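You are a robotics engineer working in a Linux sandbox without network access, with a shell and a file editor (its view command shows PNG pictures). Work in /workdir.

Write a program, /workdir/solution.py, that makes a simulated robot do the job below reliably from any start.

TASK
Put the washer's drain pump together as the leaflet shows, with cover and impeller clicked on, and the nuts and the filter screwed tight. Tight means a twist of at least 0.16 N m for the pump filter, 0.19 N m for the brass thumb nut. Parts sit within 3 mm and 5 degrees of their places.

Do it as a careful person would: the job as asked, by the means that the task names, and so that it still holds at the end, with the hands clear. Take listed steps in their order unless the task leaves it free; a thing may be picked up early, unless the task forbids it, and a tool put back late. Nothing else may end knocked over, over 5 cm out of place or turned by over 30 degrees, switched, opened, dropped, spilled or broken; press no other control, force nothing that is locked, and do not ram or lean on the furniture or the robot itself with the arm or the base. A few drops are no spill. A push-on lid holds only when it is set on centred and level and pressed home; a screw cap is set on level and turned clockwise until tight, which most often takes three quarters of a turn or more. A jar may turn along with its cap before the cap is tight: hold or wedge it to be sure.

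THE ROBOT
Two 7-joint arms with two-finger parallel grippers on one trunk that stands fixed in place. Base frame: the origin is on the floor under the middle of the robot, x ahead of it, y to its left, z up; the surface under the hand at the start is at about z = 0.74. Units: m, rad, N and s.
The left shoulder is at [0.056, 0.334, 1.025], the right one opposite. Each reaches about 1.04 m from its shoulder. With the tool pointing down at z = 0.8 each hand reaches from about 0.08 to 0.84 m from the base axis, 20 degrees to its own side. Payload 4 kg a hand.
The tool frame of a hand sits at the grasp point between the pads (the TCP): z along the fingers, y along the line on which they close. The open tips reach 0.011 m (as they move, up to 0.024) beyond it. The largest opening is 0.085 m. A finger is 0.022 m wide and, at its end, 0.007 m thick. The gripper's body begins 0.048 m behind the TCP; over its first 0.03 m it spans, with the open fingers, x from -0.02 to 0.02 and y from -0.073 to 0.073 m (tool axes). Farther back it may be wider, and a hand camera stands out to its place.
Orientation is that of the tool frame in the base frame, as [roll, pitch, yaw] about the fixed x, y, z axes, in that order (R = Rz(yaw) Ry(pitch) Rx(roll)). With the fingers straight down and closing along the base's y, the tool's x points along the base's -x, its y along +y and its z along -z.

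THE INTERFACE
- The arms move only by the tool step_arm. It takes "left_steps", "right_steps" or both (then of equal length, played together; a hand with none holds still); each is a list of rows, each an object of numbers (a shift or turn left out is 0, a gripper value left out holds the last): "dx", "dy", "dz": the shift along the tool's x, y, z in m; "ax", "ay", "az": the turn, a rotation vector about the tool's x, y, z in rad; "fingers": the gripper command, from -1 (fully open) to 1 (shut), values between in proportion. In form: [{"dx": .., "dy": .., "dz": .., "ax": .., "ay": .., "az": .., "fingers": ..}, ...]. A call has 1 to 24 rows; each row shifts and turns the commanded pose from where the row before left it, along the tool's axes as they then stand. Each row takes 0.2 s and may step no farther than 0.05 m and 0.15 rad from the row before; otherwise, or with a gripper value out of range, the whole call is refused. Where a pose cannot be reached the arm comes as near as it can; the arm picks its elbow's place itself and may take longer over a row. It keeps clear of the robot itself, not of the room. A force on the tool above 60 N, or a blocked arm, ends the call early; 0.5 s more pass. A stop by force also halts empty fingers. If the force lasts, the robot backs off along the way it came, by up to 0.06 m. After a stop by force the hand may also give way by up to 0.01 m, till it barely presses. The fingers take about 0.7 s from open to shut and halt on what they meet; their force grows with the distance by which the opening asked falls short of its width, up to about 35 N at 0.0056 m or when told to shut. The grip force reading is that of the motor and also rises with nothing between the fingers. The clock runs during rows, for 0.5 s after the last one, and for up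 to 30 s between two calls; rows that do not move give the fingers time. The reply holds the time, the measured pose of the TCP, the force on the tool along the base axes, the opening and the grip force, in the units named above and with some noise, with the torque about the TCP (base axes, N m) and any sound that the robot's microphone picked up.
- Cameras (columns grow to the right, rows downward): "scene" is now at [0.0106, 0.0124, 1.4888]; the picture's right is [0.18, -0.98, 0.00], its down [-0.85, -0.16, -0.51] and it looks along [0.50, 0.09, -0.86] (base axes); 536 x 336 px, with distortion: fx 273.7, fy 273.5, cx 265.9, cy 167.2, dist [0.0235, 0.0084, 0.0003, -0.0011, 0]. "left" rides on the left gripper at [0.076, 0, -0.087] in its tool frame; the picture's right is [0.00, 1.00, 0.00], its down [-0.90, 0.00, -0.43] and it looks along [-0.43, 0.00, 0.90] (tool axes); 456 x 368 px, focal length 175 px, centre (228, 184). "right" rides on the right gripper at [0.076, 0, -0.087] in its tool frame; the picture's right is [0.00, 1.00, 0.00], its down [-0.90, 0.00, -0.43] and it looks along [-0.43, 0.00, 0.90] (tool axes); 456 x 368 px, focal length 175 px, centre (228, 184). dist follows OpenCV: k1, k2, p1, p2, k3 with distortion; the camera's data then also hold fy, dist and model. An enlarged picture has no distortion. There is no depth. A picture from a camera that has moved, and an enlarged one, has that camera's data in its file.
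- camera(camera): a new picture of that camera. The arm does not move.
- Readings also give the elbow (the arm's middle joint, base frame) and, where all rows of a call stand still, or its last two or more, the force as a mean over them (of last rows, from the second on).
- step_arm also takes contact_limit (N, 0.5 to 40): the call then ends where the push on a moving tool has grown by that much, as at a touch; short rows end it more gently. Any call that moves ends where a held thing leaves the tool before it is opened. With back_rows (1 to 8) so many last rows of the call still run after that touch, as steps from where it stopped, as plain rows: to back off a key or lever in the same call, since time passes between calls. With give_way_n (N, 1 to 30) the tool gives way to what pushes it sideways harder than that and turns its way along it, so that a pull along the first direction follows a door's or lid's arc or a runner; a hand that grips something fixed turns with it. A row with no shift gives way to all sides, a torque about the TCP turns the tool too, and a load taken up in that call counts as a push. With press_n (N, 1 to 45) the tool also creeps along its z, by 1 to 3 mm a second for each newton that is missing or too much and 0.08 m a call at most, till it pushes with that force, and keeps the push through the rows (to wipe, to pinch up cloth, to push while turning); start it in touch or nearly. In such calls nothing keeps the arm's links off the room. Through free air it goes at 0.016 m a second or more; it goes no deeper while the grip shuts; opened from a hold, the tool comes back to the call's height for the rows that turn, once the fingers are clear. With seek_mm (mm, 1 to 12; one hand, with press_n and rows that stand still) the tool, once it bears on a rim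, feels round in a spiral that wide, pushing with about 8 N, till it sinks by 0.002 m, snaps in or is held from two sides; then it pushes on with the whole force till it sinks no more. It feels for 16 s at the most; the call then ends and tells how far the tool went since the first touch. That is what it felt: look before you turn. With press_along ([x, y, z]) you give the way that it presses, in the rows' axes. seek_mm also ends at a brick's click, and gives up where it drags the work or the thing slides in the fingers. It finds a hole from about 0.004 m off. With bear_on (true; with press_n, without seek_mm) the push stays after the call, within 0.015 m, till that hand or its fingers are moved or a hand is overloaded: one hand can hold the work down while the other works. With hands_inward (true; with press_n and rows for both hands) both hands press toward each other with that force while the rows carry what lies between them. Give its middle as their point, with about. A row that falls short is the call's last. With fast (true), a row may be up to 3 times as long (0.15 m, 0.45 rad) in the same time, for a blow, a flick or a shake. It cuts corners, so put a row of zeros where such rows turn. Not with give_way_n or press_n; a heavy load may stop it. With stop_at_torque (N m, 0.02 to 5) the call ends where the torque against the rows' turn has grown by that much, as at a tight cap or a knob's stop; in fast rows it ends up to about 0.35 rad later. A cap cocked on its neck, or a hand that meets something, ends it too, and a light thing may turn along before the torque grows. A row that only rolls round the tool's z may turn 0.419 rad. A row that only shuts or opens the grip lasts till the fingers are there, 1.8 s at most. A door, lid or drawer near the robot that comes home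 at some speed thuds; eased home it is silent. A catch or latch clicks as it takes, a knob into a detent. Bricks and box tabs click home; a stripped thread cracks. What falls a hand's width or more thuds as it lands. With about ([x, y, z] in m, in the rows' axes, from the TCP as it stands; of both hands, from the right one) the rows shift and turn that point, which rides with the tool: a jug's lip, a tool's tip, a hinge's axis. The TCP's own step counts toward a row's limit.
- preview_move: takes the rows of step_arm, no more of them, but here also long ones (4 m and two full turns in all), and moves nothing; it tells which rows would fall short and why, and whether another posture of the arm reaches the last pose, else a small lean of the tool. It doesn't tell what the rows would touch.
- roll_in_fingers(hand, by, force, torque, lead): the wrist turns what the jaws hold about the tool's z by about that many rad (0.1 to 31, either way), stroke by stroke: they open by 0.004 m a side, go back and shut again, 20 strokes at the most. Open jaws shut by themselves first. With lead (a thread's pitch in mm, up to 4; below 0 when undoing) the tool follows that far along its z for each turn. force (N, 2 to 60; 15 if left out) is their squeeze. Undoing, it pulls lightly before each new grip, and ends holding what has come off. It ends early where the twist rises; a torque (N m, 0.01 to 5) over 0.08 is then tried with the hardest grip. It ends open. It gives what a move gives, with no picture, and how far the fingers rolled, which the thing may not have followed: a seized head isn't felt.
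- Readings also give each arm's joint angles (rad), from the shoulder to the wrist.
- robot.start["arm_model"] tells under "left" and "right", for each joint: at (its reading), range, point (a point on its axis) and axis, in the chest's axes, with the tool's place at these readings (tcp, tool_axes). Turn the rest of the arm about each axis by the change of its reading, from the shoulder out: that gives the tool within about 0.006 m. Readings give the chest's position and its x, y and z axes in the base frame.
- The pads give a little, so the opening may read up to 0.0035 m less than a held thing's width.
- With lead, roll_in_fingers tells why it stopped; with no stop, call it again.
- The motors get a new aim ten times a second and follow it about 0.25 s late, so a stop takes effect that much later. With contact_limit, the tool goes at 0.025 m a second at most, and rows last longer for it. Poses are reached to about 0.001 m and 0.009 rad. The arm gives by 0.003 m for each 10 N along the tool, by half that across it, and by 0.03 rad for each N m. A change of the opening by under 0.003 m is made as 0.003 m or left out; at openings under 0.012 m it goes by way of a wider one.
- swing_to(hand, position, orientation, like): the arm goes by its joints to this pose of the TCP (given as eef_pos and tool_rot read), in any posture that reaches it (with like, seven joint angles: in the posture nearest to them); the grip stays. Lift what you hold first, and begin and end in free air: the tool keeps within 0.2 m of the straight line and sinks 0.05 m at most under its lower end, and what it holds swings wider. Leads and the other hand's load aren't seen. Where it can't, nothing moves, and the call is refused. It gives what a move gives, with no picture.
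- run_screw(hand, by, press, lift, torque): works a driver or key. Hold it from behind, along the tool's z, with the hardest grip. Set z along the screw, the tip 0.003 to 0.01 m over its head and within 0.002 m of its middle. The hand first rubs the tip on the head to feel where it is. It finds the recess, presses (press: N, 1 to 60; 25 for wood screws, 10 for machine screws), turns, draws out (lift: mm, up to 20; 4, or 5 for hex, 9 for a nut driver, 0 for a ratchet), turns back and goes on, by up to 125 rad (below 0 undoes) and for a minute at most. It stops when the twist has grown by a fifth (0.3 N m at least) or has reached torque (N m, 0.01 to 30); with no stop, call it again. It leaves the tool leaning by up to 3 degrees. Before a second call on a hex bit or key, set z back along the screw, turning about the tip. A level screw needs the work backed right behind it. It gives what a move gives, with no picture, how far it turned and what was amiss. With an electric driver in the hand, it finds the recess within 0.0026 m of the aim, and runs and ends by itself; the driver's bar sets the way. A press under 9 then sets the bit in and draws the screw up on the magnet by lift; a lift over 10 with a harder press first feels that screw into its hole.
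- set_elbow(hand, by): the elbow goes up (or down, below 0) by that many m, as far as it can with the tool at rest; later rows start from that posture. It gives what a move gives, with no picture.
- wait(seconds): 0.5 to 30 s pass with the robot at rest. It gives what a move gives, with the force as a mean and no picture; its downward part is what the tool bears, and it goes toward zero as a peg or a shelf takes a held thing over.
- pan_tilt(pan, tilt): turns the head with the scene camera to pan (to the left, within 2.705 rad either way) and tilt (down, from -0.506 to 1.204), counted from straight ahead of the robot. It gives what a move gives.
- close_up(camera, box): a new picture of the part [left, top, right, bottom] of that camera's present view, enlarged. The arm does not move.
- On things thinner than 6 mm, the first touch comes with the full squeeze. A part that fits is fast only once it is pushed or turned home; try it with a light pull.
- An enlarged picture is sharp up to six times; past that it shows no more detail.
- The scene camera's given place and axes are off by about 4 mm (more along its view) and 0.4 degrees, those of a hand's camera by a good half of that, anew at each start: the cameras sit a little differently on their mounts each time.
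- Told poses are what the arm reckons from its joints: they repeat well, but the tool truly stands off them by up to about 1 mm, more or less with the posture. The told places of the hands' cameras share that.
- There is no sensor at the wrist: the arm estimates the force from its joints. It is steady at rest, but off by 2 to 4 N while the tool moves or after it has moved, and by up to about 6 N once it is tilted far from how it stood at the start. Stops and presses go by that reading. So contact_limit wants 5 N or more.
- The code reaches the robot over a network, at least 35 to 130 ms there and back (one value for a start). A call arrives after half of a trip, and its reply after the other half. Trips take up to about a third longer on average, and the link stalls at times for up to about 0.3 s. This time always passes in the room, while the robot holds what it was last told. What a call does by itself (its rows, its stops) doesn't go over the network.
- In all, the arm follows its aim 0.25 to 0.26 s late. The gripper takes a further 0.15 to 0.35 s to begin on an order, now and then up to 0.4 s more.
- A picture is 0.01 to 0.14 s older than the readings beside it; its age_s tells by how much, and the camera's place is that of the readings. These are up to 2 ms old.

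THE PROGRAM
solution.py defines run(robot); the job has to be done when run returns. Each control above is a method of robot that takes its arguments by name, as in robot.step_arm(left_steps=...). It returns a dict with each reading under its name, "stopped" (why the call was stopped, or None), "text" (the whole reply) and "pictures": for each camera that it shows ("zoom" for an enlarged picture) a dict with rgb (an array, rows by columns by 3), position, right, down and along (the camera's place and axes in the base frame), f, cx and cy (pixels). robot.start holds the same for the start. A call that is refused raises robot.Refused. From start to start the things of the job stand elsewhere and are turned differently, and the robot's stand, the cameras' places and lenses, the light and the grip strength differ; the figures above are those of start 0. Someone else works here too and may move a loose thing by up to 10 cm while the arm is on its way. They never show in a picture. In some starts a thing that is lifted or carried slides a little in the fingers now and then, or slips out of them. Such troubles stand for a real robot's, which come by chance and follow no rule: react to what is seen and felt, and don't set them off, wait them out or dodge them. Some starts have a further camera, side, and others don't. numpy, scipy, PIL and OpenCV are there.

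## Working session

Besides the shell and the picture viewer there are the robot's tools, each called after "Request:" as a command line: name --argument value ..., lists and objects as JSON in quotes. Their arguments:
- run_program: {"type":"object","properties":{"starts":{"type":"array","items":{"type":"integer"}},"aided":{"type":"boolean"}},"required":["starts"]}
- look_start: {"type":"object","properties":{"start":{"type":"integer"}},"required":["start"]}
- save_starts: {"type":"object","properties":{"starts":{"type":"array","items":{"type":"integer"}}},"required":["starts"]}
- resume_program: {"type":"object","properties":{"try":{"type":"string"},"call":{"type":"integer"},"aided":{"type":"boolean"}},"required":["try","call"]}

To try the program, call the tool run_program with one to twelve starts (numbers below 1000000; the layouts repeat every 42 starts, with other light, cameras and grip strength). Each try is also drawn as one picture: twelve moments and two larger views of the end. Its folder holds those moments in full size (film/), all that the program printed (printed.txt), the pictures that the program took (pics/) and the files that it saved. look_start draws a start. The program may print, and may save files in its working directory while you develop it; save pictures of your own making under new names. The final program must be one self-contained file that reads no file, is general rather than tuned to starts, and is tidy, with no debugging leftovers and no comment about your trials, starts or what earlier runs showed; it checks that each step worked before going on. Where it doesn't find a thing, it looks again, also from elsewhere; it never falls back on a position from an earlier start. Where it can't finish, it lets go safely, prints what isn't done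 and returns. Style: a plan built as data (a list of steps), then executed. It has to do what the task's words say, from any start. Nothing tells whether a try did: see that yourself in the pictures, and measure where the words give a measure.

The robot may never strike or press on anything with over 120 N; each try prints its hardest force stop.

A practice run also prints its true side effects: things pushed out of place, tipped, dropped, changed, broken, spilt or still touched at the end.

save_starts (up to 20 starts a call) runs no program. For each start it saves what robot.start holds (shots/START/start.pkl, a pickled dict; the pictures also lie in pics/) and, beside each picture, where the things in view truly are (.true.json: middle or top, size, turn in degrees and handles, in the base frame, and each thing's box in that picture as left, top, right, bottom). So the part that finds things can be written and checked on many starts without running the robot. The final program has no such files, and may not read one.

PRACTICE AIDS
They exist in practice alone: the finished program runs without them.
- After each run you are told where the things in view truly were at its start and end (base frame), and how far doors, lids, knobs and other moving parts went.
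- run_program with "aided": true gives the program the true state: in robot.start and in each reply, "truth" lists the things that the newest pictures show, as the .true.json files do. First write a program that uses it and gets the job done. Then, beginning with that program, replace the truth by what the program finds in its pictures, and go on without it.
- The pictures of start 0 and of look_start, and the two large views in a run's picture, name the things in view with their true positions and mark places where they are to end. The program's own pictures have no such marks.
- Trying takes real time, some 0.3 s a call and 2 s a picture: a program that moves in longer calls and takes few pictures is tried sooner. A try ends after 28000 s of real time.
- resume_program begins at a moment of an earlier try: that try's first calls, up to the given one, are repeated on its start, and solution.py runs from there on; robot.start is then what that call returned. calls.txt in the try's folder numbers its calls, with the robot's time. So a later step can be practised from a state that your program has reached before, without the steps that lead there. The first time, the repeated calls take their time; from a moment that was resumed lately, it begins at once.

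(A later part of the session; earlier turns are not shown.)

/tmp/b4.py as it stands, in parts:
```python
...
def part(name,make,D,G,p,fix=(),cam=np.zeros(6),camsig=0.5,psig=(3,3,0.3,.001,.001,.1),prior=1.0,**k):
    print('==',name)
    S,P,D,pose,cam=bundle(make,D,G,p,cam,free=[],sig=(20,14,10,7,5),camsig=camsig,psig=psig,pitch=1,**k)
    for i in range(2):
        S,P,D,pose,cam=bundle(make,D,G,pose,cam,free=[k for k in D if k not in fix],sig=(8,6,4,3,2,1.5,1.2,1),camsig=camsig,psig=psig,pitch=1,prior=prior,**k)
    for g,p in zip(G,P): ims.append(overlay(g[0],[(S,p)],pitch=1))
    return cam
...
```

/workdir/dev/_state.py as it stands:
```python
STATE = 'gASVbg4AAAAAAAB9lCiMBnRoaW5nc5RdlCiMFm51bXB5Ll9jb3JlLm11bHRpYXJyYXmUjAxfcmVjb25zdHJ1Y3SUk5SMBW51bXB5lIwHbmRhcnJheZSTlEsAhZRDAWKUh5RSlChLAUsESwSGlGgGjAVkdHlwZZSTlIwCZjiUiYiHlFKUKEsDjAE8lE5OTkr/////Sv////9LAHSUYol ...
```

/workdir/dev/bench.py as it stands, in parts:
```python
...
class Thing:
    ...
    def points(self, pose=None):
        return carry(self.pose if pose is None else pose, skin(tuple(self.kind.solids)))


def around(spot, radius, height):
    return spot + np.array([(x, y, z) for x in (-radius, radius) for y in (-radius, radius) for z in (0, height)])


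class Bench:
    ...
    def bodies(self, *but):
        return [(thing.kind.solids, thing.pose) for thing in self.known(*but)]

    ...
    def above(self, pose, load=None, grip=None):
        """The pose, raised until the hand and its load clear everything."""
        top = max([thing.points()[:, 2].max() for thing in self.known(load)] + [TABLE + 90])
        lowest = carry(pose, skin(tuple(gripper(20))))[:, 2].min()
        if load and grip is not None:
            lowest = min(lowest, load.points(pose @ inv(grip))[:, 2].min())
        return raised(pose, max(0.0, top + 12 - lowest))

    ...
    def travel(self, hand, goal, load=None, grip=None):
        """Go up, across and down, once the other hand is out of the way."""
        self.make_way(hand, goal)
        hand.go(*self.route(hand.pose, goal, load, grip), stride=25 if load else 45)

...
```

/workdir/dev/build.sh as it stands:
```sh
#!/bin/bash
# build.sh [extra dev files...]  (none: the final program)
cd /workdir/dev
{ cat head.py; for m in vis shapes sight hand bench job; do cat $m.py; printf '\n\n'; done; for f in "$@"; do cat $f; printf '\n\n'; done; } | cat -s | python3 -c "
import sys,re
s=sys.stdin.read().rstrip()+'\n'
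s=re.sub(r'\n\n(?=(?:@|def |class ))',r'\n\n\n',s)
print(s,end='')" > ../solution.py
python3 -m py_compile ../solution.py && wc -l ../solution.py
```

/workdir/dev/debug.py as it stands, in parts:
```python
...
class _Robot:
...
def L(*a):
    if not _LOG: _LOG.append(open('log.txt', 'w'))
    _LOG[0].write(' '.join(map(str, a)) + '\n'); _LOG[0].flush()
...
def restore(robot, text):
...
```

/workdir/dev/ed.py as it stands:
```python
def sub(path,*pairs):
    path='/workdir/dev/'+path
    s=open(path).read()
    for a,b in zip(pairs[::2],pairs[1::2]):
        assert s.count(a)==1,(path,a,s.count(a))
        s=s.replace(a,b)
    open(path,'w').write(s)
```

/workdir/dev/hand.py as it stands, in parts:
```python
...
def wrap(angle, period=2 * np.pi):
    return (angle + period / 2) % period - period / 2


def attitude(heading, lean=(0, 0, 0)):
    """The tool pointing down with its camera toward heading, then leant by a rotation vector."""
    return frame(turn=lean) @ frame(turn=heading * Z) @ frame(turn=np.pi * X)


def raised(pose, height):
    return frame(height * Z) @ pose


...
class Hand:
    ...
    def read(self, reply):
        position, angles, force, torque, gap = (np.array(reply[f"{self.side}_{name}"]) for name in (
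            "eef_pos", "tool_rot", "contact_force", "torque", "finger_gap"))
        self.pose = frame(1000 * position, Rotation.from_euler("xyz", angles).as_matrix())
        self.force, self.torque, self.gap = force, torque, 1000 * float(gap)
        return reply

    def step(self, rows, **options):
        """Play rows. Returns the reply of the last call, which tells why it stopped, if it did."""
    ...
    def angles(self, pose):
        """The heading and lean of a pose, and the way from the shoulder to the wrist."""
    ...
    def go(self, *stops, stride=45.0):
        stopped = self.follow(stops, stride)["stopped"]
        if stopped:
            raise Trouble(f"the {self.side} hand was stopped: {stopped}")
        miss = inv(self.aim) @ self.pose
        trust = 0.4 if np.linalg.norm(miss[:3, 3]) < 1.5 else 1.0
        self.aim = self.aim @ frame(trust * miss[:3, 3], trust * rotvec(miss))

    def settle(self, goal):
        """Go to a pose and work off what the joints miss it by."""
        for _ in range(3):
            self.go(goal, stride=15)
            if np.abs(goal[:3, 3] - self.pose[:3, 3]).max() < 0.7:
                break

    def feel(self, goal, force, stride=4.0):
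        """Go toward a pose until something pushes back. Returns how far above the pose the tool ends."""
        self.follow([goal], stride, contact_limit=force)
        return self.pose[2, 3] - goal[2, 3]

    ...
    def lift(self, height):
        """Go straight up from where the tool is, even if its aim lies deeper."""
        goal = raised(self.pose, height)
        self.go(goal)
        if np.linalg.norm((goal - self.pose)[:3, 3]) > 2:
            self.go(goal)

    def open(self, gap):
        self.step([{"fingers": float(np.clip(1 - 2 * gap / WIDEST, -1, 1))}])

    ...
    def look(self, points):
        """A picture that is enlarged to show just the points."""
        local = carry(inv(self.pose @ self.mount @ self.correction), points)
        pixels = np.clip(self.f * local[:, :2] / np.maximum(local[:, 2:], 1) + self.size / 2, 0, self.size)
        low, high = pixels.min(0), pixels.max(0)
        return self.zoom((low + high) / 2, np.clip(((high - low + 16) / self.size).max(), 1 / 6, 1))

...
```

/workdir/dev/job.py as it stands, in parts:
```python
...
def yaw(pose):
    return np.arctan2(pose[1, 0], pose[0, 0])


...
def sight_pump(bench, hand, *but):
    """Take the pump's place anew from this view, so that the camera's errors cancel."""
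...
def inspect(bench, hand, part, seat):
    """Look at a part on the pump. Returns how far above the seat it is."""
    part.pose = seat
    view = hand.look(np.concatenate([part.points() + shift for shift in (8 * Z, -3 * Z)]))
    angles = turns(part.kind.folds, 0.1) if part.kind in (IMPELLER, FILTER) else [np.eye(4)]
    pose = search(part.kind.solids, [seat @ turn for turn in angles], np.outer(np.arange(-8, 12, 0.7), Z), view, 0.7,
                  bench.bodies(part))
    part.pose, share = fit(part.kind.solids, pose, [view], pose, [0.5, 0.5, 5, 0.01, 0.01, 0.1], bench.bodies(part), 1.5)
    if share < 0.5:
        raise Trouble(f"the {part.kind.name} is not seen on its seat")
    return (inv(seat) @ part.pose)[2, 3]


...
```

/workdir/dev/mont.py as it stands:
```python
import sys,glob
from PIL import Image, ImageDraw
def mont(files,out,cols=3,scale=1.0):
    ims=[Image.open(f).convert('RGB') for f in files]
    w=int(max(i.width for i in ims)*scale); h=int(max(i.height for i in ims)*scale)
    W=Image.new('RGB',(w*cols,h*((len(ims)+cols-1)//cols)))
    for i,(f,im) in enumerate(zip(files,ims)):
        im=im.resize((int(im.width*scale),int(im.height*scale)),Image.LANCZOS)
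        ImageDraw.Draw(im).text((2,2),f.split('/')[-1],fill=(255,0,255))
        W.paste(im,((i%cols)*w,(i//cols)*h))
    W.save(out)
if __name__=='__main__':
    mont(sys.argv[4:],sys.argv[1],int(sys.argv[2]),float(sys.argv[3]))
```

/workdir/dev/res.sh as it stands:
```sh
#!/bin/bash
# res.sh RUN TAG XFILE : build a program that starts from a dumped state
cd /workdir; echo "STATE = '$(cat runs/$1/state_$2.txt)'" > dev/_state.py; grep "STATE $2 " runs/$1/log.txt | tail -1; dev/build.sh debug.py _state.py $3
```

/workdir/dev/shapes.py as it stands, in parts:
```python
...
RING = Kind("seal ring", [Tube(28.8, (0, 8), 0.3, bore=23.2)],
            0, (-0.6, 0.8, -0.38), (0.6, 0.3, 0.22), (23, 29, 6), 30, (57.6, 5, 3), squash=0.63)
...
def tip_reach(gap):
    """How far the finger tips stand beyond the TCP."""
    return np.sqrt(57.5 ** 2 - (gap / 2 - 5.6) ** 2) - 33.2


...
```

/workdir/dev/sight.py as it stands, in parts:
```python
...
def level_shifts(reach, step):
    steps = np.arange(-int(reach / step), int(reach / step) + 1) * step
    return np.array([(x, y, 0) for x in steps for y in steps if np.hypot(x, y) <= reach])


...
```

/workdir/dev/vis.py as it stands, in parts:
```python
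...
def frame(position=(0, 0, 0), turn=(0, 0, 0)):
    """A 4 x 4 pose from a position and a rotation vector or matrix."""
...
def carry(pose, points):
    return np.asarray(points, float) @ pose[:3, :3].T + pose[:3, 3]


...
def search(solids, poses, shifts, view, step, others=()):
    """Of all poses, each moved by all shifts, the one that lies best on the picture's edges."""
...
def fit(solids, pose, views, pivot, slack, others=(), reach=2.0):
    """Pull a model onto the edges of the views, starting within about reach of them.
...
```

View /tmp/m.jpg

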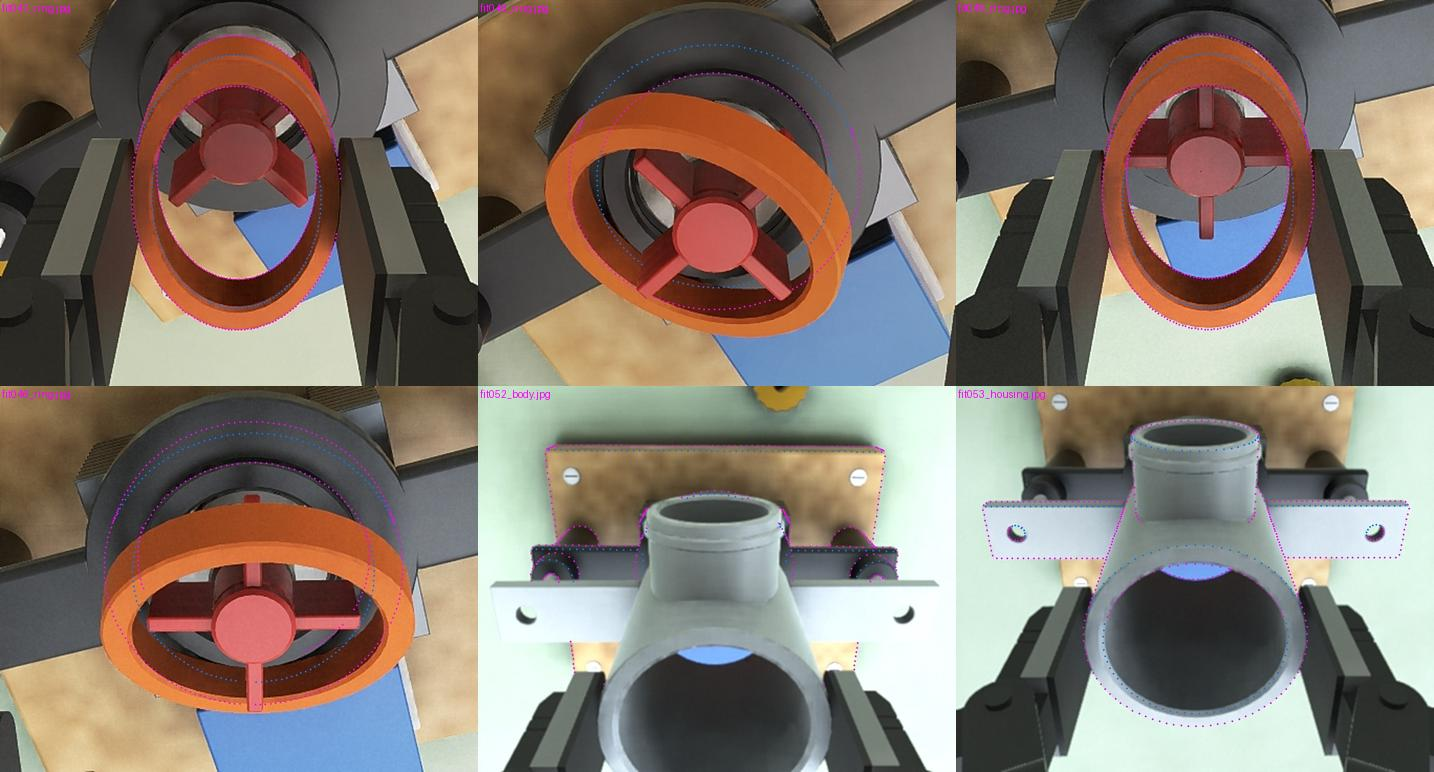

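```bash
cd /workdir
cd dev; cat > x3.py <<'E'
def snap(hand, name, pts):
    v = hand.look(pts); cv2.imwrite(name + '.jpg', v.rgb.astype(np.uint8)[..., ::-1])
def run(robot):
    robot = _Robot(robot)
    bench = restore(robot, STATE)
    hand = bench.hands[0]; part = bench.things[5]
    pose = frame((455.0, 184.6, 740))
    grip = attitude(0) @ frame((0, 24.8, -3 - tip_reach(8)))
    hand.open(22)
    bench.travel(hand, raised(pose @ grip, 20))
    hand.settle(pose @ grip)
    pts = around(pose[:3, 3], 42, 10)
    hand.open(0); hand.step([{}] * 3); snap(hand, 'a', pts)
    grip = inv(pose) @ hand.pose
    hd = yaw(bench.things[4].pose); hd = wrap(hd + np.pi / 4, np.pi / 2); L('heading', np.degrees(hd))
    seat = lambda: frame(carry(bench.body.pose, (0, 0, 60)), hd * Z)
    bench.travel(hand, raised(seat(), 36) @ grip, part, grip)
    part.pose = hand.pose @ inv(grip)
    sight_pump(bench, hand)
    view = hand.look(part.points())
    p, share = fit(RING.solids, part.pose, [view], hand.pose, [3, 2, 1, 0.003, 0.003, 0.003], bench.bodies(part), 1.5)
    grip = inv(p) @ hand.pose
    out = frame((0, 2, 0))
    hand.settle(raised(seat(), 32) @ grip @ out)
    pts = around(seat()[:3, 3], 42, 30)
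    snap(hand, 'b', pts)
    hand.feel(raised(seat(), 7) @ grip @ out, 6, 2); snap(hand, 'c', pts)
    hand.settle(raised(seat(), 6) @ grip); snap(hand, 'd', pts)
    hand.feel(raised(seat(), 0) @ grip, 6, 2); snap(hand, 'e', pts)
    hand.open(12.5); hand.step([{}] * 3); snap(hand, 'f', pts)
    hand.go(hand.pose @ frame((0, 1.5, 0))); hand.step([{}] * 3)
    hand.go(hand.pose @ frame((0, 0, -6)), stride=3); snap(hand, 'g', pts)
    hand.go(hand.pose @ frame((0, 4, 0)))
    hand.lift(30); snap(hand, 'z', pts)
E
./res.sh 016_start1 done3 x3.py
```

```text
STATE done3 after call 140
1219 ../solution.py
```

Request:
resume_program --try "016_start1" --call 140 --aided true

```text
start 1: the program crashed; ended at 194 s after 27 calls; force stops 0; side effects: dp seal is still touched; dp impeller is still touched; picture: runs/020_start1/film.png
truly, at the start (base frame, m): magnet rotor middle [0.403, 0.325, 0.767], turned -40.0 degrees; shaft guide middle [0.483, 0.268, 0.748], turned 151.0 degrees; seal ring middle [0.454, 0.184, 0.744], turned 112.0 degrees; pump housing middle [0.682, -0.103, 0.776], turned 91.0 degrees; coil cover middle [0.411, 0.088, 0.751], turned 120.0 degrees; impeller middle [0.628, 0.233, 0.748], turned -118.0 degrees; pump filter middle [0.457, -0.029, 0.766], turned 54.0 degrees; brass thumb nut middle [0.769, -0.24, 0.747], turned -149.0 degrees; brass thumb nut middle [0.484, 0.099, 0.747], turned 97.0 degrees
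truly, at the end (base frame, m): shaft guide middle [0.6, 0.071, 0.805], turned 140.0 degrees; seal ring middle [0.6, 0.07, 0.81], turned 122.0 degrees; pump housing middle [0.682, -0.103, 0.776], turned 91.0 degrees; coil cover middle [0.544, 0.07, 0.777], turned 90.0 degrees; impeller middle [0.6, 0.072, 0.822], turned -123.0 degrees; pump filter middle [0.457, -0.029, 0.766], turned 54.0 degrees; brass thumb nut middle [0.769, -0.24, 0.747], turned -149.0 degrees; brass thumb nut middle [0.484, 0.099, 0.747], turned 97.0 degrees; drain pump leaflet middle [0.866, 0.017, 0.873], turned -90.0 degrees
Traceback (most recent call last):
  File "solution.py", line 1219, in run
    hand.lift(30); snap(hand, 'z', pts)
    ~~~~~~~~~^^^^
  File "solution.py", line 635, in lift
    self.go(goal)
    ~~~~~~~^^^^^^
  File "solution.py", line 609, in go
    raise Trouble(f"the {self.side} hand was stopped: {stopped}")
<run_path>.Trouble: the left hand was stopped: stopped in row 1 (left hand): the arm was blocked (hand on something outside); the commanded pose is now the measured one
```

```bash
cd /workdir/runs/020_start1; cut -c1-200 log.txt; python3 ../../dev/mont.py /tmp/m.jpg 4 0.75 a.jpg b.jpg c.jpg d.jpg e.jpg f.jpg g.jpg z.jpg
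```

```text
#1 t169 step_ l n1  p[603.4  68.7 141.3] h16 f[-0.3  0.1 -0.2] tz-0.140 g22.0/0 
#2 t171 step_ l n7  p[455.  159.6  46.5] h0 f[-0.5  0.1 -0.3] tz-0.040 g22.0/0 
#3 t172 step_ l n2  p[455.3 159.5  27.2] h0 f[-0.5  0.2  0.7] tz-0.020 g22.0/0 
#4 t174 step_ l n1  p[455.2 159.1  27.3] h-0 f[-0.6  0.   0.3] tz-0.030 g8.0/40 
#5 t175 step_ l n3  p[455.2 159.2  27.3] h-0 f[-0.6  0.   0.4] tz-0.020 g8.0/40 
heading 11.997072476886228
#7 t178 step_ l n14  p[606.6  46.4 125.3] h12 f[ 0.8  1.1 -0.4] tz0.000 g8.0/40 
   fit1 body share 0.82 at [601.5  70.6   0.8] rot [ 0.1 -0.2 -0. ] moved [ 0.5 -0.2  0.2] [ 0. -0. -0.]
   fit2 ring share 0.92 at [602.6  70.8  98.4] rot [-0.2 -0.3 11.8] moved [ 1.2  0.6 -0.5] [ 0.1 -0.   0. ]
#10 t180 step_ l n1  p[606.   43.4 119. ] h12 f[ 0.5  1.1 -0.8] tz-0.110 g8.0/39 
#12 t183 step_ l n13 {'contact_limit': 6} p[605.5  44.1  94.5] h12 f[0.8 0.3 0.5] tz-0.010 g8.0/40 
#14 t184 step_ l n1  p[605.1  45.8  93.7] h12 f[ 0.5 -0.2  0.5] tz-0.090 g8.0/40 
#16 t185 step_ l n4 {'contact_limit': 6} p[605.6  45.5  88.4] h12 f[-0.4  0.6  2.5] tz-0.160 g8.0/40 
#18 t187 step_ l n1  p[605.1  44.   88.4] h12 f[-0.2 -2.6  2.4] tz-0.130 g12.8/0 
#19 t188 step_ l n3  p[605.1  44.   88.4] h12 f[-0.2 -2.6  2.4] tz-0.120 g12.8/0 
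#21 t189 step_ l n1  p[605.4  43.3  88.6] h12 f[0.1 0.1 0.8] tz-0.150 g12.8/0 
#22 t190 step_ l n3  p[605.4  43.1  88.6] h12 f[0.2 1.4 0.5] tz-0.150 g13.2/1 
#23 t191 step_ l n3  p[605.6  43.5  93.5] h12 f[ 1.7  1.6 -1.7] tz-0.240 g13.2/1 
#25 t192 step_ l n1  p[606.   42.8  92.4] h12 f[-1.5  5.2 -1.1] tz-0.170 g13.6/3 
#26 t193 step_ l n1  p[605.4  44.3  98.1] h12 f[  9.3   1.3 -21.6] tz-0.390 g12.8/0 
#27 t194 step_ l n1  p[605.9  44.1  98.9] h12 f[ 3.8 -1.1 -3. ] tz-0.090 g12.8/0 stops so far: 1 | stopped in row 1 (left hand): the arm was blocked (hand on something outside)Traceback (most recent call last):
  File "/workdir/runs/020_start1/../../dev/mont.py", line 13, in <module>
    mont(sys.argv[4:],sys.argv[1],int(sys.argv[2]),float(sys.argv[3]))
    ~~~~^^^^^^^^^^^^^^^^^^^^^^^^^^^^^^^^^^^^^^^^^^^^^^^^^^^^^^^^^^^^^^
  File "/workdir/runs/020_start1/../../dev/mont.py", line 4, in mont
    ims=[Image.open(f).convert('RGB') for f in files]
         ~~~~~~~~~~^^^
    fp = builtins.open(filename, "rb")
FileNotFoundError: [Errno 2] No such file or directory: 'z.jpg'
```

View /tmp/m.jpg

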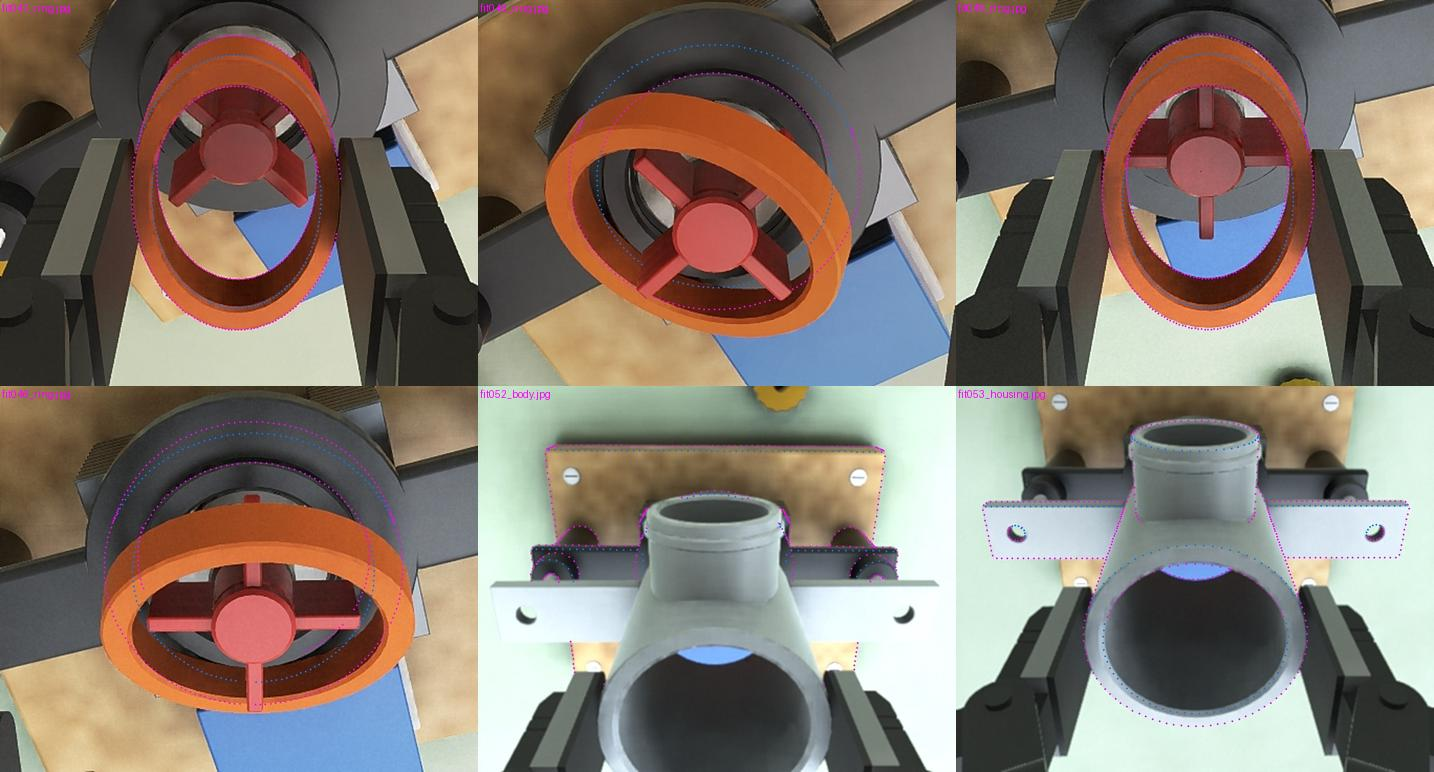

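```bash
cd /workdir/runs/020_start1; python3 ../../dev/mont.py /tmp/m.jpg 4 0.75 a.jpg b.jpg c.jpg d.jpg e.jpg f.jpg g.jpg
```

```text
(no output)
```

View /tmp/m.jpg

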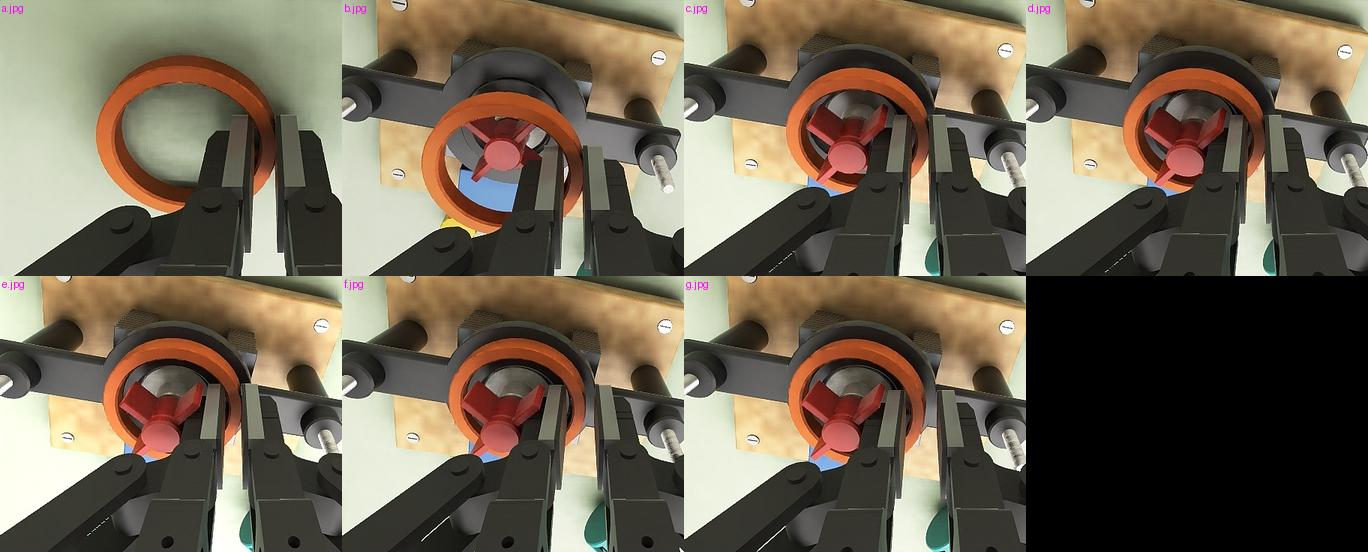

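```bash
cd /workdir
cd runs; for s in 1 2 3 4; do echo == $s; awk '/   aim/{name=$2" "$3; n=0; out=""} /contact_limit|seek_mm/{ if (name!="") {match($0,/p\[[^]]*\]/); p=substr($0,RSTART,RLENGTH); out=out " " (($0~/seek/)?"SEEK":(($0~/TOUCH/)?"touch":"free")) p}} /   lower/{print name, out, $0; name=""}' 019_start$s/log.txt | grep -v filter | cut -c1-260; done; awk '/STATE done5/{f=1} f' 019_start1/log.txt | awk '{print} /STATE done6/{exit}' | grep "stop_at" | cut -c1-175 | tail -8
```

```text
== 1
coil cover  freep[546.6  70.2  54.9]    lower True [0.7 0.1 0.7]
magnet rotor  freep[600.8  69.8  93.4]    lower True [-0.1  0.1  0.2]
shaft guide  touchp[601.1  69.9  93.4] SEEKp[600.2  69.5  88.9]    lower True [-1.1  0.2 -1. ]
impeller true-prior  freep[600.2  69.6  99.8]    lower True [ 0.2 -0.2 -0.2]
seal ring  freep[600.7  69.3 111.2]    lower True [ 0.3 -0.3 -0.8]
pump housing  freep[599.8  70.6 148. ]    lower True [0.1 0.2 0.3]
brass thumb  freep[600.3 135.6 107.9]    lower True [ 0.1 -0.3  0.3]
brass thumb  freep[600.1   2.3 108.9]    lower True [ 0.1  0.8 -0.2]
== 2
coil cover  freep[593.7  19.4  54.3]    lower True [ 0.4 -0.4  0.8]
magnet rotor  freep[650.3  19.   92.3]    lower True [-0.   0.2 -0.3]
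shaft guide  freep[649.6  20.1  87.9]    lower True [-0.3  0.3 -0.2]
impeller true-prior  freep[649.3  19.7  98. ]    lower True [ 0.3 -0.1 -0.5]
seal ring  freep[648.8  18.9 110.2]    lower True [ 0.3 -0.5 -0.4]
pump housing  freep[650.6  19.2 147.4]    lower True [0.1 0.2 0.5]
brass thumb  freep[649.3  84.9 107.1]    lower True [-0.   0.4 -0.2]
brass thumb  freep[649.8 -47.3 107.4]    lower True [0.2 0.9 0.9]
== 3
coil cover  freep[545.1  19.9  54.1]    lower True [ 0.5 -0.1  0.5]
magnet rotor  freep[599.9  20.1  93.1]    lower True [ 0.4 -0.5  0.4]
shaft guide  freep[600.7  21.3  88.9]    lower True [0.5 0.4 0.5]
impeller true-prior  freep[600.3  20.   99.1]    lower True [0.8 0.  0.1]
seal ring  freep[598.1  20.4 110.6]    lower True [ 0.5 -0.2  0.5]
pump housing  touchp[599.7  21.4 168.9] SEEKp[601.6  21.3 166.9] touchp[602.4  21.7 166.5] SEEKp[601.2  21.7 166.2] touchp[600.7  21.9 165.8] SEEKp[602.4  22.7 163.5]    lower False [ 3.2  1.7 15.5]
pump housing  touchp[598.4  21.  167. ] SEEKp[593.   24.9 160.9] freep[593.1  22.7 149.2]    lower True [-4.7  2.  -1.9]
brass thumb  freep[599.8  86.9 107.9]    lower True [ 0.2 -0.6  0.1]
brass thumb  freep[599.6 -45.1 108.4]    lower True [0.4 0.8 0.1]
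== 4
coil cover  freep[545.5  70.7  54.9]    lower True [ 0.2 -0.1  0.6]
magnet rotor  freep[600.3  69.2  93.6]    lower True [ 0.1 -0.   0.3]
shaft guide  freep[601.5  70.   89.1]    lower True [0.6 0.  0.2]
impeller true-prior  freep[600.3  70.8  98.6]    lower True [-0.   0.4 -0.6]
seal ring  freep[601.1  69.9 110.4]    lower True [-0.4 -0.7 -1. ]
pump housing  touchp[601.4  70.4 168.8] SEEKp[597.7  75.6 165.8] touchp[597.2  75.1 165.8] SEEKp[592.6  71.9 165. ] touchp[591.7  71.9 165.3] SEEKp[590.4  75.9 164.4]    lower False [-11.1   5.3  17.1]
#282 t429 step_ l n12 {'stop_at_torque': 0.3} p[600.1 137.  105.1] h-134 f[2.4 3.  0.3] tz-0.060 g24.8/40 
#287 t438 step_ l n12 {'stop_at_torque': 0.3} p[600.1 137.  103.9] h-133 f[1.9 3.5 0.6] tz-0.170 g24.8/40 
#292 t448 step_ l n12 {'stop_at_torque': 0.3} p[600.  136.6 104.5] h-129 f[ 1.   0.7 -0.8] tz-0.290 g24.8/39 stopped in row 12 (left hand): the torque grew by the amount asked
#296 t454 step_ l n12 {'stop_at_torque': 0.3} p[600.  137.5 104.9] h-47 f[0.5 2.  0.2] tz-0.300 g24.8/39 stopped in row 2 (left hand): the torque grew by the amount asked
#301 t463 step_ l n12 {'stop_at_torque': 0.3} p[598.7 135.5 104.4] h-133 f[0.1 0.9 0.9] tz0.090 g24.0/40 
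#306 t470 step_ l n12 {'stop_at_torque': 0.3} p[600.1 137.  103.9] h-46 f[ 2.1  1.3 -0.4] tz-0.250 g24.4/40 stopped in row 2 (left hand): the torque grew by the amount asked
#310 t474 step_ l n12 {'stop_at_torque': 0.3} p[600.2 137.2 104.1] h-45 f[ 2.   1.  -0.2] tz-0.220 g24.4/40 stopped in row 2 (left hand): the torque grew by the amount asked
#314 t478 step_ l n12 {'stop_at_torque': 0.3} p[600.  137.  103.9] h-47 f[ 2.5  1.6 -0.1] tz-0.160 g24.4/40 stopped in row 2 (left hand): the torque grew by the amount asked
```

```bash
cd /workdir/dev; cat > x4.py <<'E'
def snap(hand, name, pts):
    v = hand.look(pts); cv2.imwrite(name + '.jpg', v.rgb.astype(np.uint8)[..., ::-1])
def ramp(hand, n, d):
    out = []
    for _ in range(n):
        hand.step([{'az': d}]); out.append(round(float(hand.torque[2]), 2))
    return out
def run(robot):
    robot = _Robot(robot)
    bench = restore(robot, STATE)
    for h in bench.hands: h.read(robot.start); h.aim = h.pose; h.snapped = False
    hand = bench.hands[1]; part = bench.things[9]
    seat = bench.body.pose @ frame((0, 0, 103))
    hand.open(66); hand.lift(30); part.seated = True
    L('rest', inspect(bench, hand, part, seat), np.degrees(yaw(part.pose)))
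    centre = seat[:3, 3]
    def holding(heading, height): return frame(centre + (height + 56 + tip_reach(12)) * Z) @ attitude(heading)
    heading = yaw(part.pose); first = np.radians(150)
    start = first - (first - heading) % np.pi
    hand.go(bench.above(hand.pose)); hand.go(raised(holding(start, 25), 20)); hand.go(holding(start, 25)); 
    hand.open(30); hand.feel(holding(start, 0), 8); hand.open(0)
    snap(hand, 'a', around(centre, 40, 70))
    for i in range(9):
        r = hand.step([{'az': 0.07, 'dz': 0.003 * 0.07 / 2 / np.pi}] * 5, stop_at_torque=0.3)
        if r['stopped']: break
    snap(hand, 'b', around(centre, 40, 70))
    hand.open(66); hand.lift(30)
    L('now', inspect(bench, hand, part, seat), np.degrees(yaw(part.pose)))
E
./res.sh 019_start3 done7 x4.py
```

```text
STATE done7 after call 543
1213 ../solution.py
```

Request:
resume_program --try "019_start3" --call 558 --aided true

```text
start 3: the program crashed; ended at 956 s after 3 calls; force stops 0; side effects: none; picture: runs/021_start3/film.png
truly, at the start (base frame, m): magnet rotor middle [0.425, -0.079, 0.767], turned -108.0 degrees; shaft guide middle [0.348, 0.176, 0.748], turned -26.0 degrees; seal ring middle [0.65, 0.253, 0.744], turned 101.0 degrees; pump housing middle [0.643, -0.211, 0.776], turned -83.0 degrees; coil cover middle [0.624, 0.365, 0.751], turned 136.0 degrees; impeller middle [0.713, 0.078, 0.748], turned -163.0 degrees; pump filter middle [0.453, -0.238, 0.766], turned -147.0 degrees; brass thumb nut middle [0.674, -0.01, 0.747], turned 115.0 degrees; brass thumb nut middle [0.434, 0.026, 0.747], turned -147.0 degrees
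truly, at the end (base frame, m): magnet rotor middle [0.601, 0.02, 0.795], turned -104.0 degrees; shaft guide middle [0.6, 0.02, 0.802], turned -26.0 degrees; seal ring middle [0.6, 0.019, 0.804], turned 131.0 degrees; pump housing middle [0.6, 0.021, 0.845], turned -91.0 degrees; coil cover middle [0.544, 0.02, 0.777], turned 90.0 degrees; impeller middle [0.601, 0.02, 0.819], turned -11.0 degrees; pump filter middle [0.6, 0.021, 0.878], turned -149.0 degrees; brass thumb nut middle [0.6, 0.087, 0.822], turned -162.0 degrees; brass thumb nut middle [0.6, -0.047, 0.822], turned -97.0 degrees; drain pump leaflet middle [0.872, 0.022, 0.873], turned -94.0 degrees
Traceback (most recent call last):
  File "solution.py", line 1200, in run
    L('rest', inspect(bench, hand, part, seat), np.degrees(yaw(part.pose)))
              ~~~~~~~^^^^^^^^^^^^^^^^^^^^^^^^^
  File "solution.py", line 940, in inspect
    raise Trouble(f"the {part.kind.name} is not seen on its seat")
<run_path>.Trouble: the pump filter is not seen on its seat
```

```bash
cd /workdir/runs/021_start3; cut -c1-200 log.txt; python3 ../../dev/mont.py /tmp/m.jpg 4 0.55 fit001_filter.jpg a.jpg b.jpg fit002_filter.jpg
```

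```text
#1 t955 step_ r n1  p[590.8  16.8 164.3] h32 f[-1.3 -0.9  2.3] tz-0.050 g66.4/0 
#2 t956 step_ r n1  p[589.6  16.  194.7] h32 f[ 0.3 -0.3  1.6] tz0.140 g66.4/0 
   fit1 filter share 0.29 at [599.2  20.5 113.6] rot [-0.6 -0.2 25.5] moved [ 0.5 -0.4 -0.3] [-0.7  0.1  2.3]Traceback (most recent call last):
  File "/workdir/runs/021_start3/../../dev/mont.py", line 13, in <module>
    mont(sys.argv[4:],sys.argv[1],int(sys.argv[2]),float(sys.argv[3]))
    ~~~~^^^^^^^^^^^^^^^^^^^^^^^^^^^^^^^^^^^^^^^^^^^^^^^^^^^^^^^^^^^^^^
  File "/workdir/runs/021_start3/../../dev/mont.py", line 4, in mont
    ims=[Image.open(f).convert('RGB') for f in files]
         ~~~~~~~~~~^^^
    fp = builtins.open(filename, "rb")
FileNotFoundError: [Errno 2] No such file or directory: 'a.jpg'
```

View /workdir/runs/021_start3/fit001_filter.jpg

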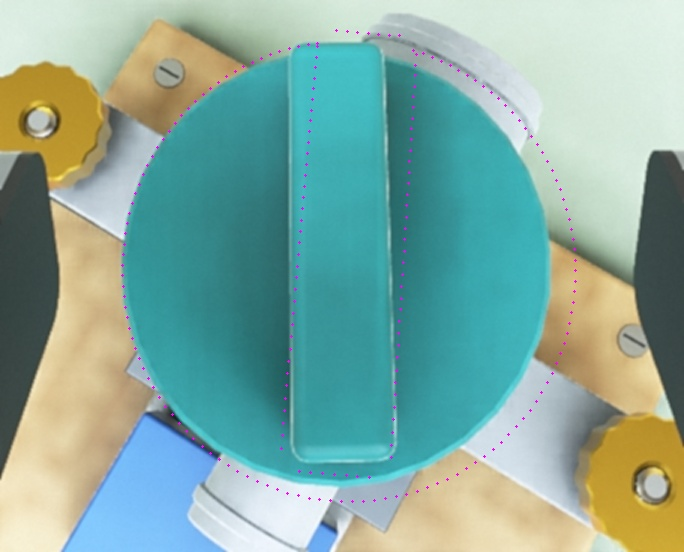

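```bash
cd /workdir/dev; python3 - <<'E'
exec(open('/workdir/dev/ed.py').read())
sub('job.py', '''    pose = search(part.kind.solids, [seat @ turn for turn in angles], np.outer(np.arange(-8, 12, 0.7), Z), view, 0.7,
                  bench.bodies(part))
''', '''    shifts = np.concatenate([level_shifts(2.2, 0.7) + height * Z for height in np.arange(-8, 12, 0.7)])
    pose = search(part.kind.solids, [seat @ turn for turn in angles], shifts, view, 0.7, bench.bodies(part))
''')
E
./res.sh 019_start3 done7 x4.py
```

```text
STATE done7 after call 543
1213 ../solution.py
```

Request:
resume_program --try "019_start3" --call 558 --aided true

```text
start 3: the program ran to its end; ended at 983 s after 23 calls; force stops 0; side effects: none; picture: runs/022_start3/film.png
truly, at the start (base frame, m): magnet rotor middle [0.425, -0.079, 0.767], turned -108.0 degrees; shaft guide middle [0.348, 0.176, 0.748], turned -26.0 degrees; seal ring middle [0.65, 0.253, 0.744], turned 101.0 degrees; pump housing middle [0.643, -0.211, 0.776], turned -83.0 degrees; coil cover middle [0.624, 0.365, 0.751], turned 136.0 degrees; impeller middle [0.713, 0.078, 0.748], turned -163.0 degrees; pump filter middle [0.453, -0.238, 0.766], turned -147.0 degrees; brass thumb nut middle [0.674, -0.01, 0.747], turned 115.0 degrees; brass thumb nut middle [0.434, 0.026, 0.747], turned -147.0 degrees
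truly, at the end (base frame, m): seal ring middle [0.6, 0.019, 0.804], turned 131.0 degrees; pump housing middle [0.6, 0.021, 0.845], turned -91.0 degrees; coil cover middle [0.544, 0.02, 0.777], turned 90.0 degrees; pump filter middle [0.6, 0.021, 0.876], turned 31.0 degrees; brass thumb nut middle [0.6, 0.087, 0.822], turned -162.0 degrees; brass thumb nut middle [0.6, -0.047, 0.822], turned -97.0 degrees; drain pump leaflet middle [0.872, 0.022, 0.873], turned -94.0 degrees
```

```bash
cd /workdir/runs/022_start3; cut -c1-200 log.txt; python3 ../../dev/mont.py /tmp/m.jpg 4 0.55 fit001_filter.jpg a.jpg b.jpg fit002_filter.jpg
```

```text
#1 t955 step_ r n1  p[590.8  16.8 164.3] h32 f[-1.3 -0.9  2.3] tz-0.050 g66.4/0 
#2 t956 step_ r n1  p[589.6  16.  194.7] h32 f[ 0.3 -0.3  1.6] tz0.140 g66.4/0 
   fit1 filter share 0.96 at [599.1  22.4 105.2] rot [-0.5  0.1 31.2] moved [ 0.2 -0.6 -0.3] [-0.5  0.4  2.2]
rest 1.5113180144272746 31.199541090800178
#4 t958 step_ r n1  p[588.6  16.1 210.1] h32 f[ 0.4 -0.6  1.8] tz0.000 g66.4/0 
#5 t960 step_ r n6  p[598.2  20.7 229. ] h31 f[-0.6 -1.1 -0.1] tz0.020 g66.4/0 
#6 t961 step_ r n1  p[598.1  20.5 209.2] h31 f[-0.9 -0.1  1. ] tz0.030 g66.4/0 
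#7 t962 step_ r n1  p[598.   20.7 209. ] h31 f[-1.  -0.2  1.2] tz0.030 g30.4/0 
#8 t964 step_ r n7 {'contact_limit': 8} p[598.2  20.1 183.7] h31 f[-0.7 -0.8  1.7] tz0.290 g30.4/0 
#9 t965 step_ r n1  p[597.8  20.9 184. ] h32 f[-1.7  0.1  1.6] tz0.240 g12.0/31 
#11 t967 step_ r n5 {'stop_at_torque': 0.3} p[597.6  21.4 183.8] h11 f[-2.6  1.8  0.4] tz0.230 g12.0/31 
#12 t969 step_ r n5 {'stop_at_torque': 0.3} p[597.7  21.7 183.8] h-9 f[-1.3  1.   0.3] tz0.170 g12.0/30 
#13 t970 step_ r n5 {'stop_at_torque': 0.3} p[597.8  22.2 183.6] h-29 f[-1.   3.   0.7] tz0.040 g12.0/30 
#14 t972 step_ r n5 {'stop_at_torque': 0.3} p[598.3  22.8 183.2] h-49 f[-0.4  1.6  1.9] tz0.010 g12.0/31 
#15 t974 step_ r n5 {'stop_at_torque': 0.3} p[598.7  23.1 183. ] h-69 f[2.1 4.1 2.1] tz0.080 g12.0/30 
#16 t975 step_ r n5 {'stop_at_torque': 0.3} p[599.3  23.2 182.7] h-89 f[2.2 4.6 1.2] tz0.210 g12.0/31 
#17 t977 step_ r n5 {'stop_at_torque': 0.3} p[599.8  23.1 182.5] h-109 f[4.5 4.2 2. ] tz0.200 g12.0/31 
#18 t978 step_ r n5 {'stop_at_torque': 0.3} p[600.2  22.8 182.4] h-129 f[1.9 2.7 1.8] tz0.110 g12.0/31 
#19 t980 step_ r n5 {'stop_at_torque': 0.3} p[600.6  22.3 182.2] h-149 f[6.2 6.3 1.3] tz0.240 g12.0/31 
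#21 t982 step_ r n1  p[600.1  22.3 182.4] h-149 f[0.4 0.  0.9] tz0.150 g65.9/0 
#22 t983 step_ r n1  p[599.3  21.5 213.8] h-149 f[-0.9 -1.5  0.4] tz0.010 g65.9/0 
   fit2 filter share 0.83 at [599.3  22.1 102.7] rot [-0.  -0.4 30.8] moved [-0.  -0.   0.1] [-0.2 -0.1  1.8]
now -0.9519357228133458 30.788293691557577
```

```bash
cd /workdir/dev; cat > x4.py <<'E'
def ramp(hand, n, d):
    out = []
    for _ in range(n):
        hand.step([{'az': d}]); out.append(int(round(100 * float(hand.torque[2]))))
    return out
def run(robot):
    robot = _Robot(robot)
    bench = restore(robot, STATE)
    for h in bench.hands: h.read(robot.start); h.aim = h.pose; h.snapped = False
    hand = bench.hands[1]; part = bench.things[9]
    seat = bench.body.pose @ frame((0, 0, 103))
    hand.open(66); hand.lift(30); part.seated = True
    L('rest', inspect(bench, hand, part, seat), np.degrees(yaw(part.pose)))
    centre = np.array([599, 21.5, seat[2, 3]])
    def holding(heading, height): return frame(centre + (height + 56 + tip_reach(12)) * Z) @ attitude(heading)
    heading = yaw(part.pose); first = np.radians(150)
    start = first - (first - heading) % np.pi
    hand.go(bench.above(hand.pose)); hand.go(raised(holding(start, 25), 20)); hand.go(holding(start, 25)); 
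    hand.feel(holding(start, 0), 8); z = 0
    for k in range(6):
        hand.open(0)
        r = hand.step([{'az': 0.131, 'dz': 0.004 * 0.131 / 2 / np.pi}] * 24, stop_at_torque=0.3)
        heading = hand.angles(hand.pose)[0]; z -= 4 * (start - heading) / 2 / np.pi
        if r['stopped']: break
        hand.open(66); start = heading + np.pi; hand.settle(holding(start, z))
    hand.open(30); hand.go(hand.pose @ frame(turn=-0.1 * Z)); L('BASE', ramp(hand, 10, 0.01))
    hand.open(0); L('GRIP', ramp(hand, 10, 0.01))
    hand.open(66); hand.lift(30)
    L('now', inspect(bench, hand, part, seat), np.degrees(yaw(part.pose)), z)
    nut = bench.things[8]; c = nut.pose[:3, 3]
    at = frame((c[0], c[1], 740 + 75 + 4 + tip_reach(24.6))) @ attitude(np.radians(-60))
    hand.open(34); bench.travel(hand, raised(at, 25)); hand.feel(at, 8); hand.settle(at)
    L('BASE', ramp(hand, 12, 0.02)); hand.open(0); L('GRIP', ramp(hand, 30, 0.02)); hand.open(34); L('BASE', ramp(hand, 8, 0.02))
    hand.lift(60)
E
./res.sh 019_start3 done7 x4.py
```

```text
STATE done7 after call 543
1219 ../solution.py
```

Request:
resume_program --try "019_start3" --call 558 --aided true

```text
start 3: the program ran to its end; ended at 1107 s after 135 calls; force stops 0; side effects: none; picture: runs/023_start3/film.png
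truly, at the start (base frame, m): magnet rotor middle [0.425, -0.079, 0.767], turned -108.0 degrees; shaft guide middle [0.348, 0.176, 0.748], turned -26.0 degrees; seal ring middle [0.65, 0.253, 0.744], turned 101.0 degrees; pump housing middle [0.643, -0.211, 0.776], turned -83.0 degrees; coil cover middle [0.624, 0.365, 0.751], turned 136.0 degrees; impeller middle [0.713, 0.078, 0.748], turned -163.0 degrees; pump filter middle [0.453, -0.238, 0.766], turned -147.0 degrees; brass thumb nut middle [0.674, -0.01, 0.747], turned 115.0 degrees; brass thumb nut middle [0.434, 0.026, 0.747], turned -147.0 degrees
truly, at the end (base frame, m): seal ring middle [0.6, 0.019, 0.804], turned 131.0 degrees; pump housing middle [0.6, 0.021, 0.845], turned -91.0 degrees; coil cover middle [0.544, 0.02, 0.777], turned 90.0 degrees; pump filter middle [0.6, 0.021, 0.876], turned -4.0 degrees; brass thumb nut middle [0.6, 0.087, 0.822], turned -162.0 degrees; brass thumb nut middle [0.6, -0.047, 0.822], turned -97.0 degrees; drain pump leaflet middle [0.872, 0.022, 0.873], turned -94.0 degrees
```

```bash
cd /workdir/runs/023_start3; grep "stop_at\|BASE\|GRIP\|now\|crack" log.txt | cut -c1-220
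```

```text
#9 t970 step_ r n24 {'stop_at_torque': 0.3} p[599.9  21.9 181.5] h-149 f[0.1 1.9 1. ] tz0.020 g12.0/31 
#15 t978 step_ r n24 {'stop_at_torque': 0.3} p[598.   21.5 181.7] h-171 f[-1.  -0.8  1.3] tz0.050 g12.0/31 right hand out of reach, approached as far as the arm can: row 1 (row 1: joint 7 at its end (1 is at the shoulder
#21 t985 step_ r n24 {'stop_at_torque': 0.3} p[597.6  21.6 185.8] h-171 f[ 0.2 -2.7  1.1] tz0.160 g12.0/31 right hand out of reach, approached as far as the arm can: row 1 (row 1: joint 7 at its end (1 is at the shoulder
#27 t992 step_ r n24 {'stop_at_torque': 0.3} p[595.9  21.4 184.2] h-171 f[-0.5 -3.4  0.3] tz-0.010 g12.0/31 right hand out of reach, approached as far as the arm can: row 1 (row 1: joint 7 at its end (1 is at the shoulde
#33 t999 step_ r n24 {'stop_at_torque': 0.3} p[592.8  21.3 181.9] h-171 f[-2.3 -3.   0.6] tz0.080 g12.0/31 right hand out of reach, approached as far as the arm can: row 1 (row 1: joint 7 at its end (1 is at the shoulder
#39 t1005 step_ r n24 {'stop_at_torque': 0.3} p[586.8  21.  179.6] h-172 f[-3.1 -6.3  0.7] tz0.120 g12.5/31 right hand out of reach, approached as far as the arm can: row 1 (row 1: joint 7 at its end (1 is at the shoulde
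BASE [22, 18, 23, 21, 24, 23, 21, 16, 8, -1]
GRIP [-17, -17, -19, -20, -17, -17, -19, -21, -18, -17]
now -2.6685292697271734 175.8574274786305 -8.25927554032552
BASE [-2, -10, -9, -2, -1, -1, 1, 1, 0, 3, 3, 9]
GRIP [10, 22, 23, 20, 18, 12, 11, -6, -6, 14, 15, 4, 3, -10, -8, -7, 12, 9, -5, -5, 7, 5, -5, -5, -5, 8, 1, 2, 7, 8]
BASE [18, 12, 9, 13, 19, 17, 23, 7]
```

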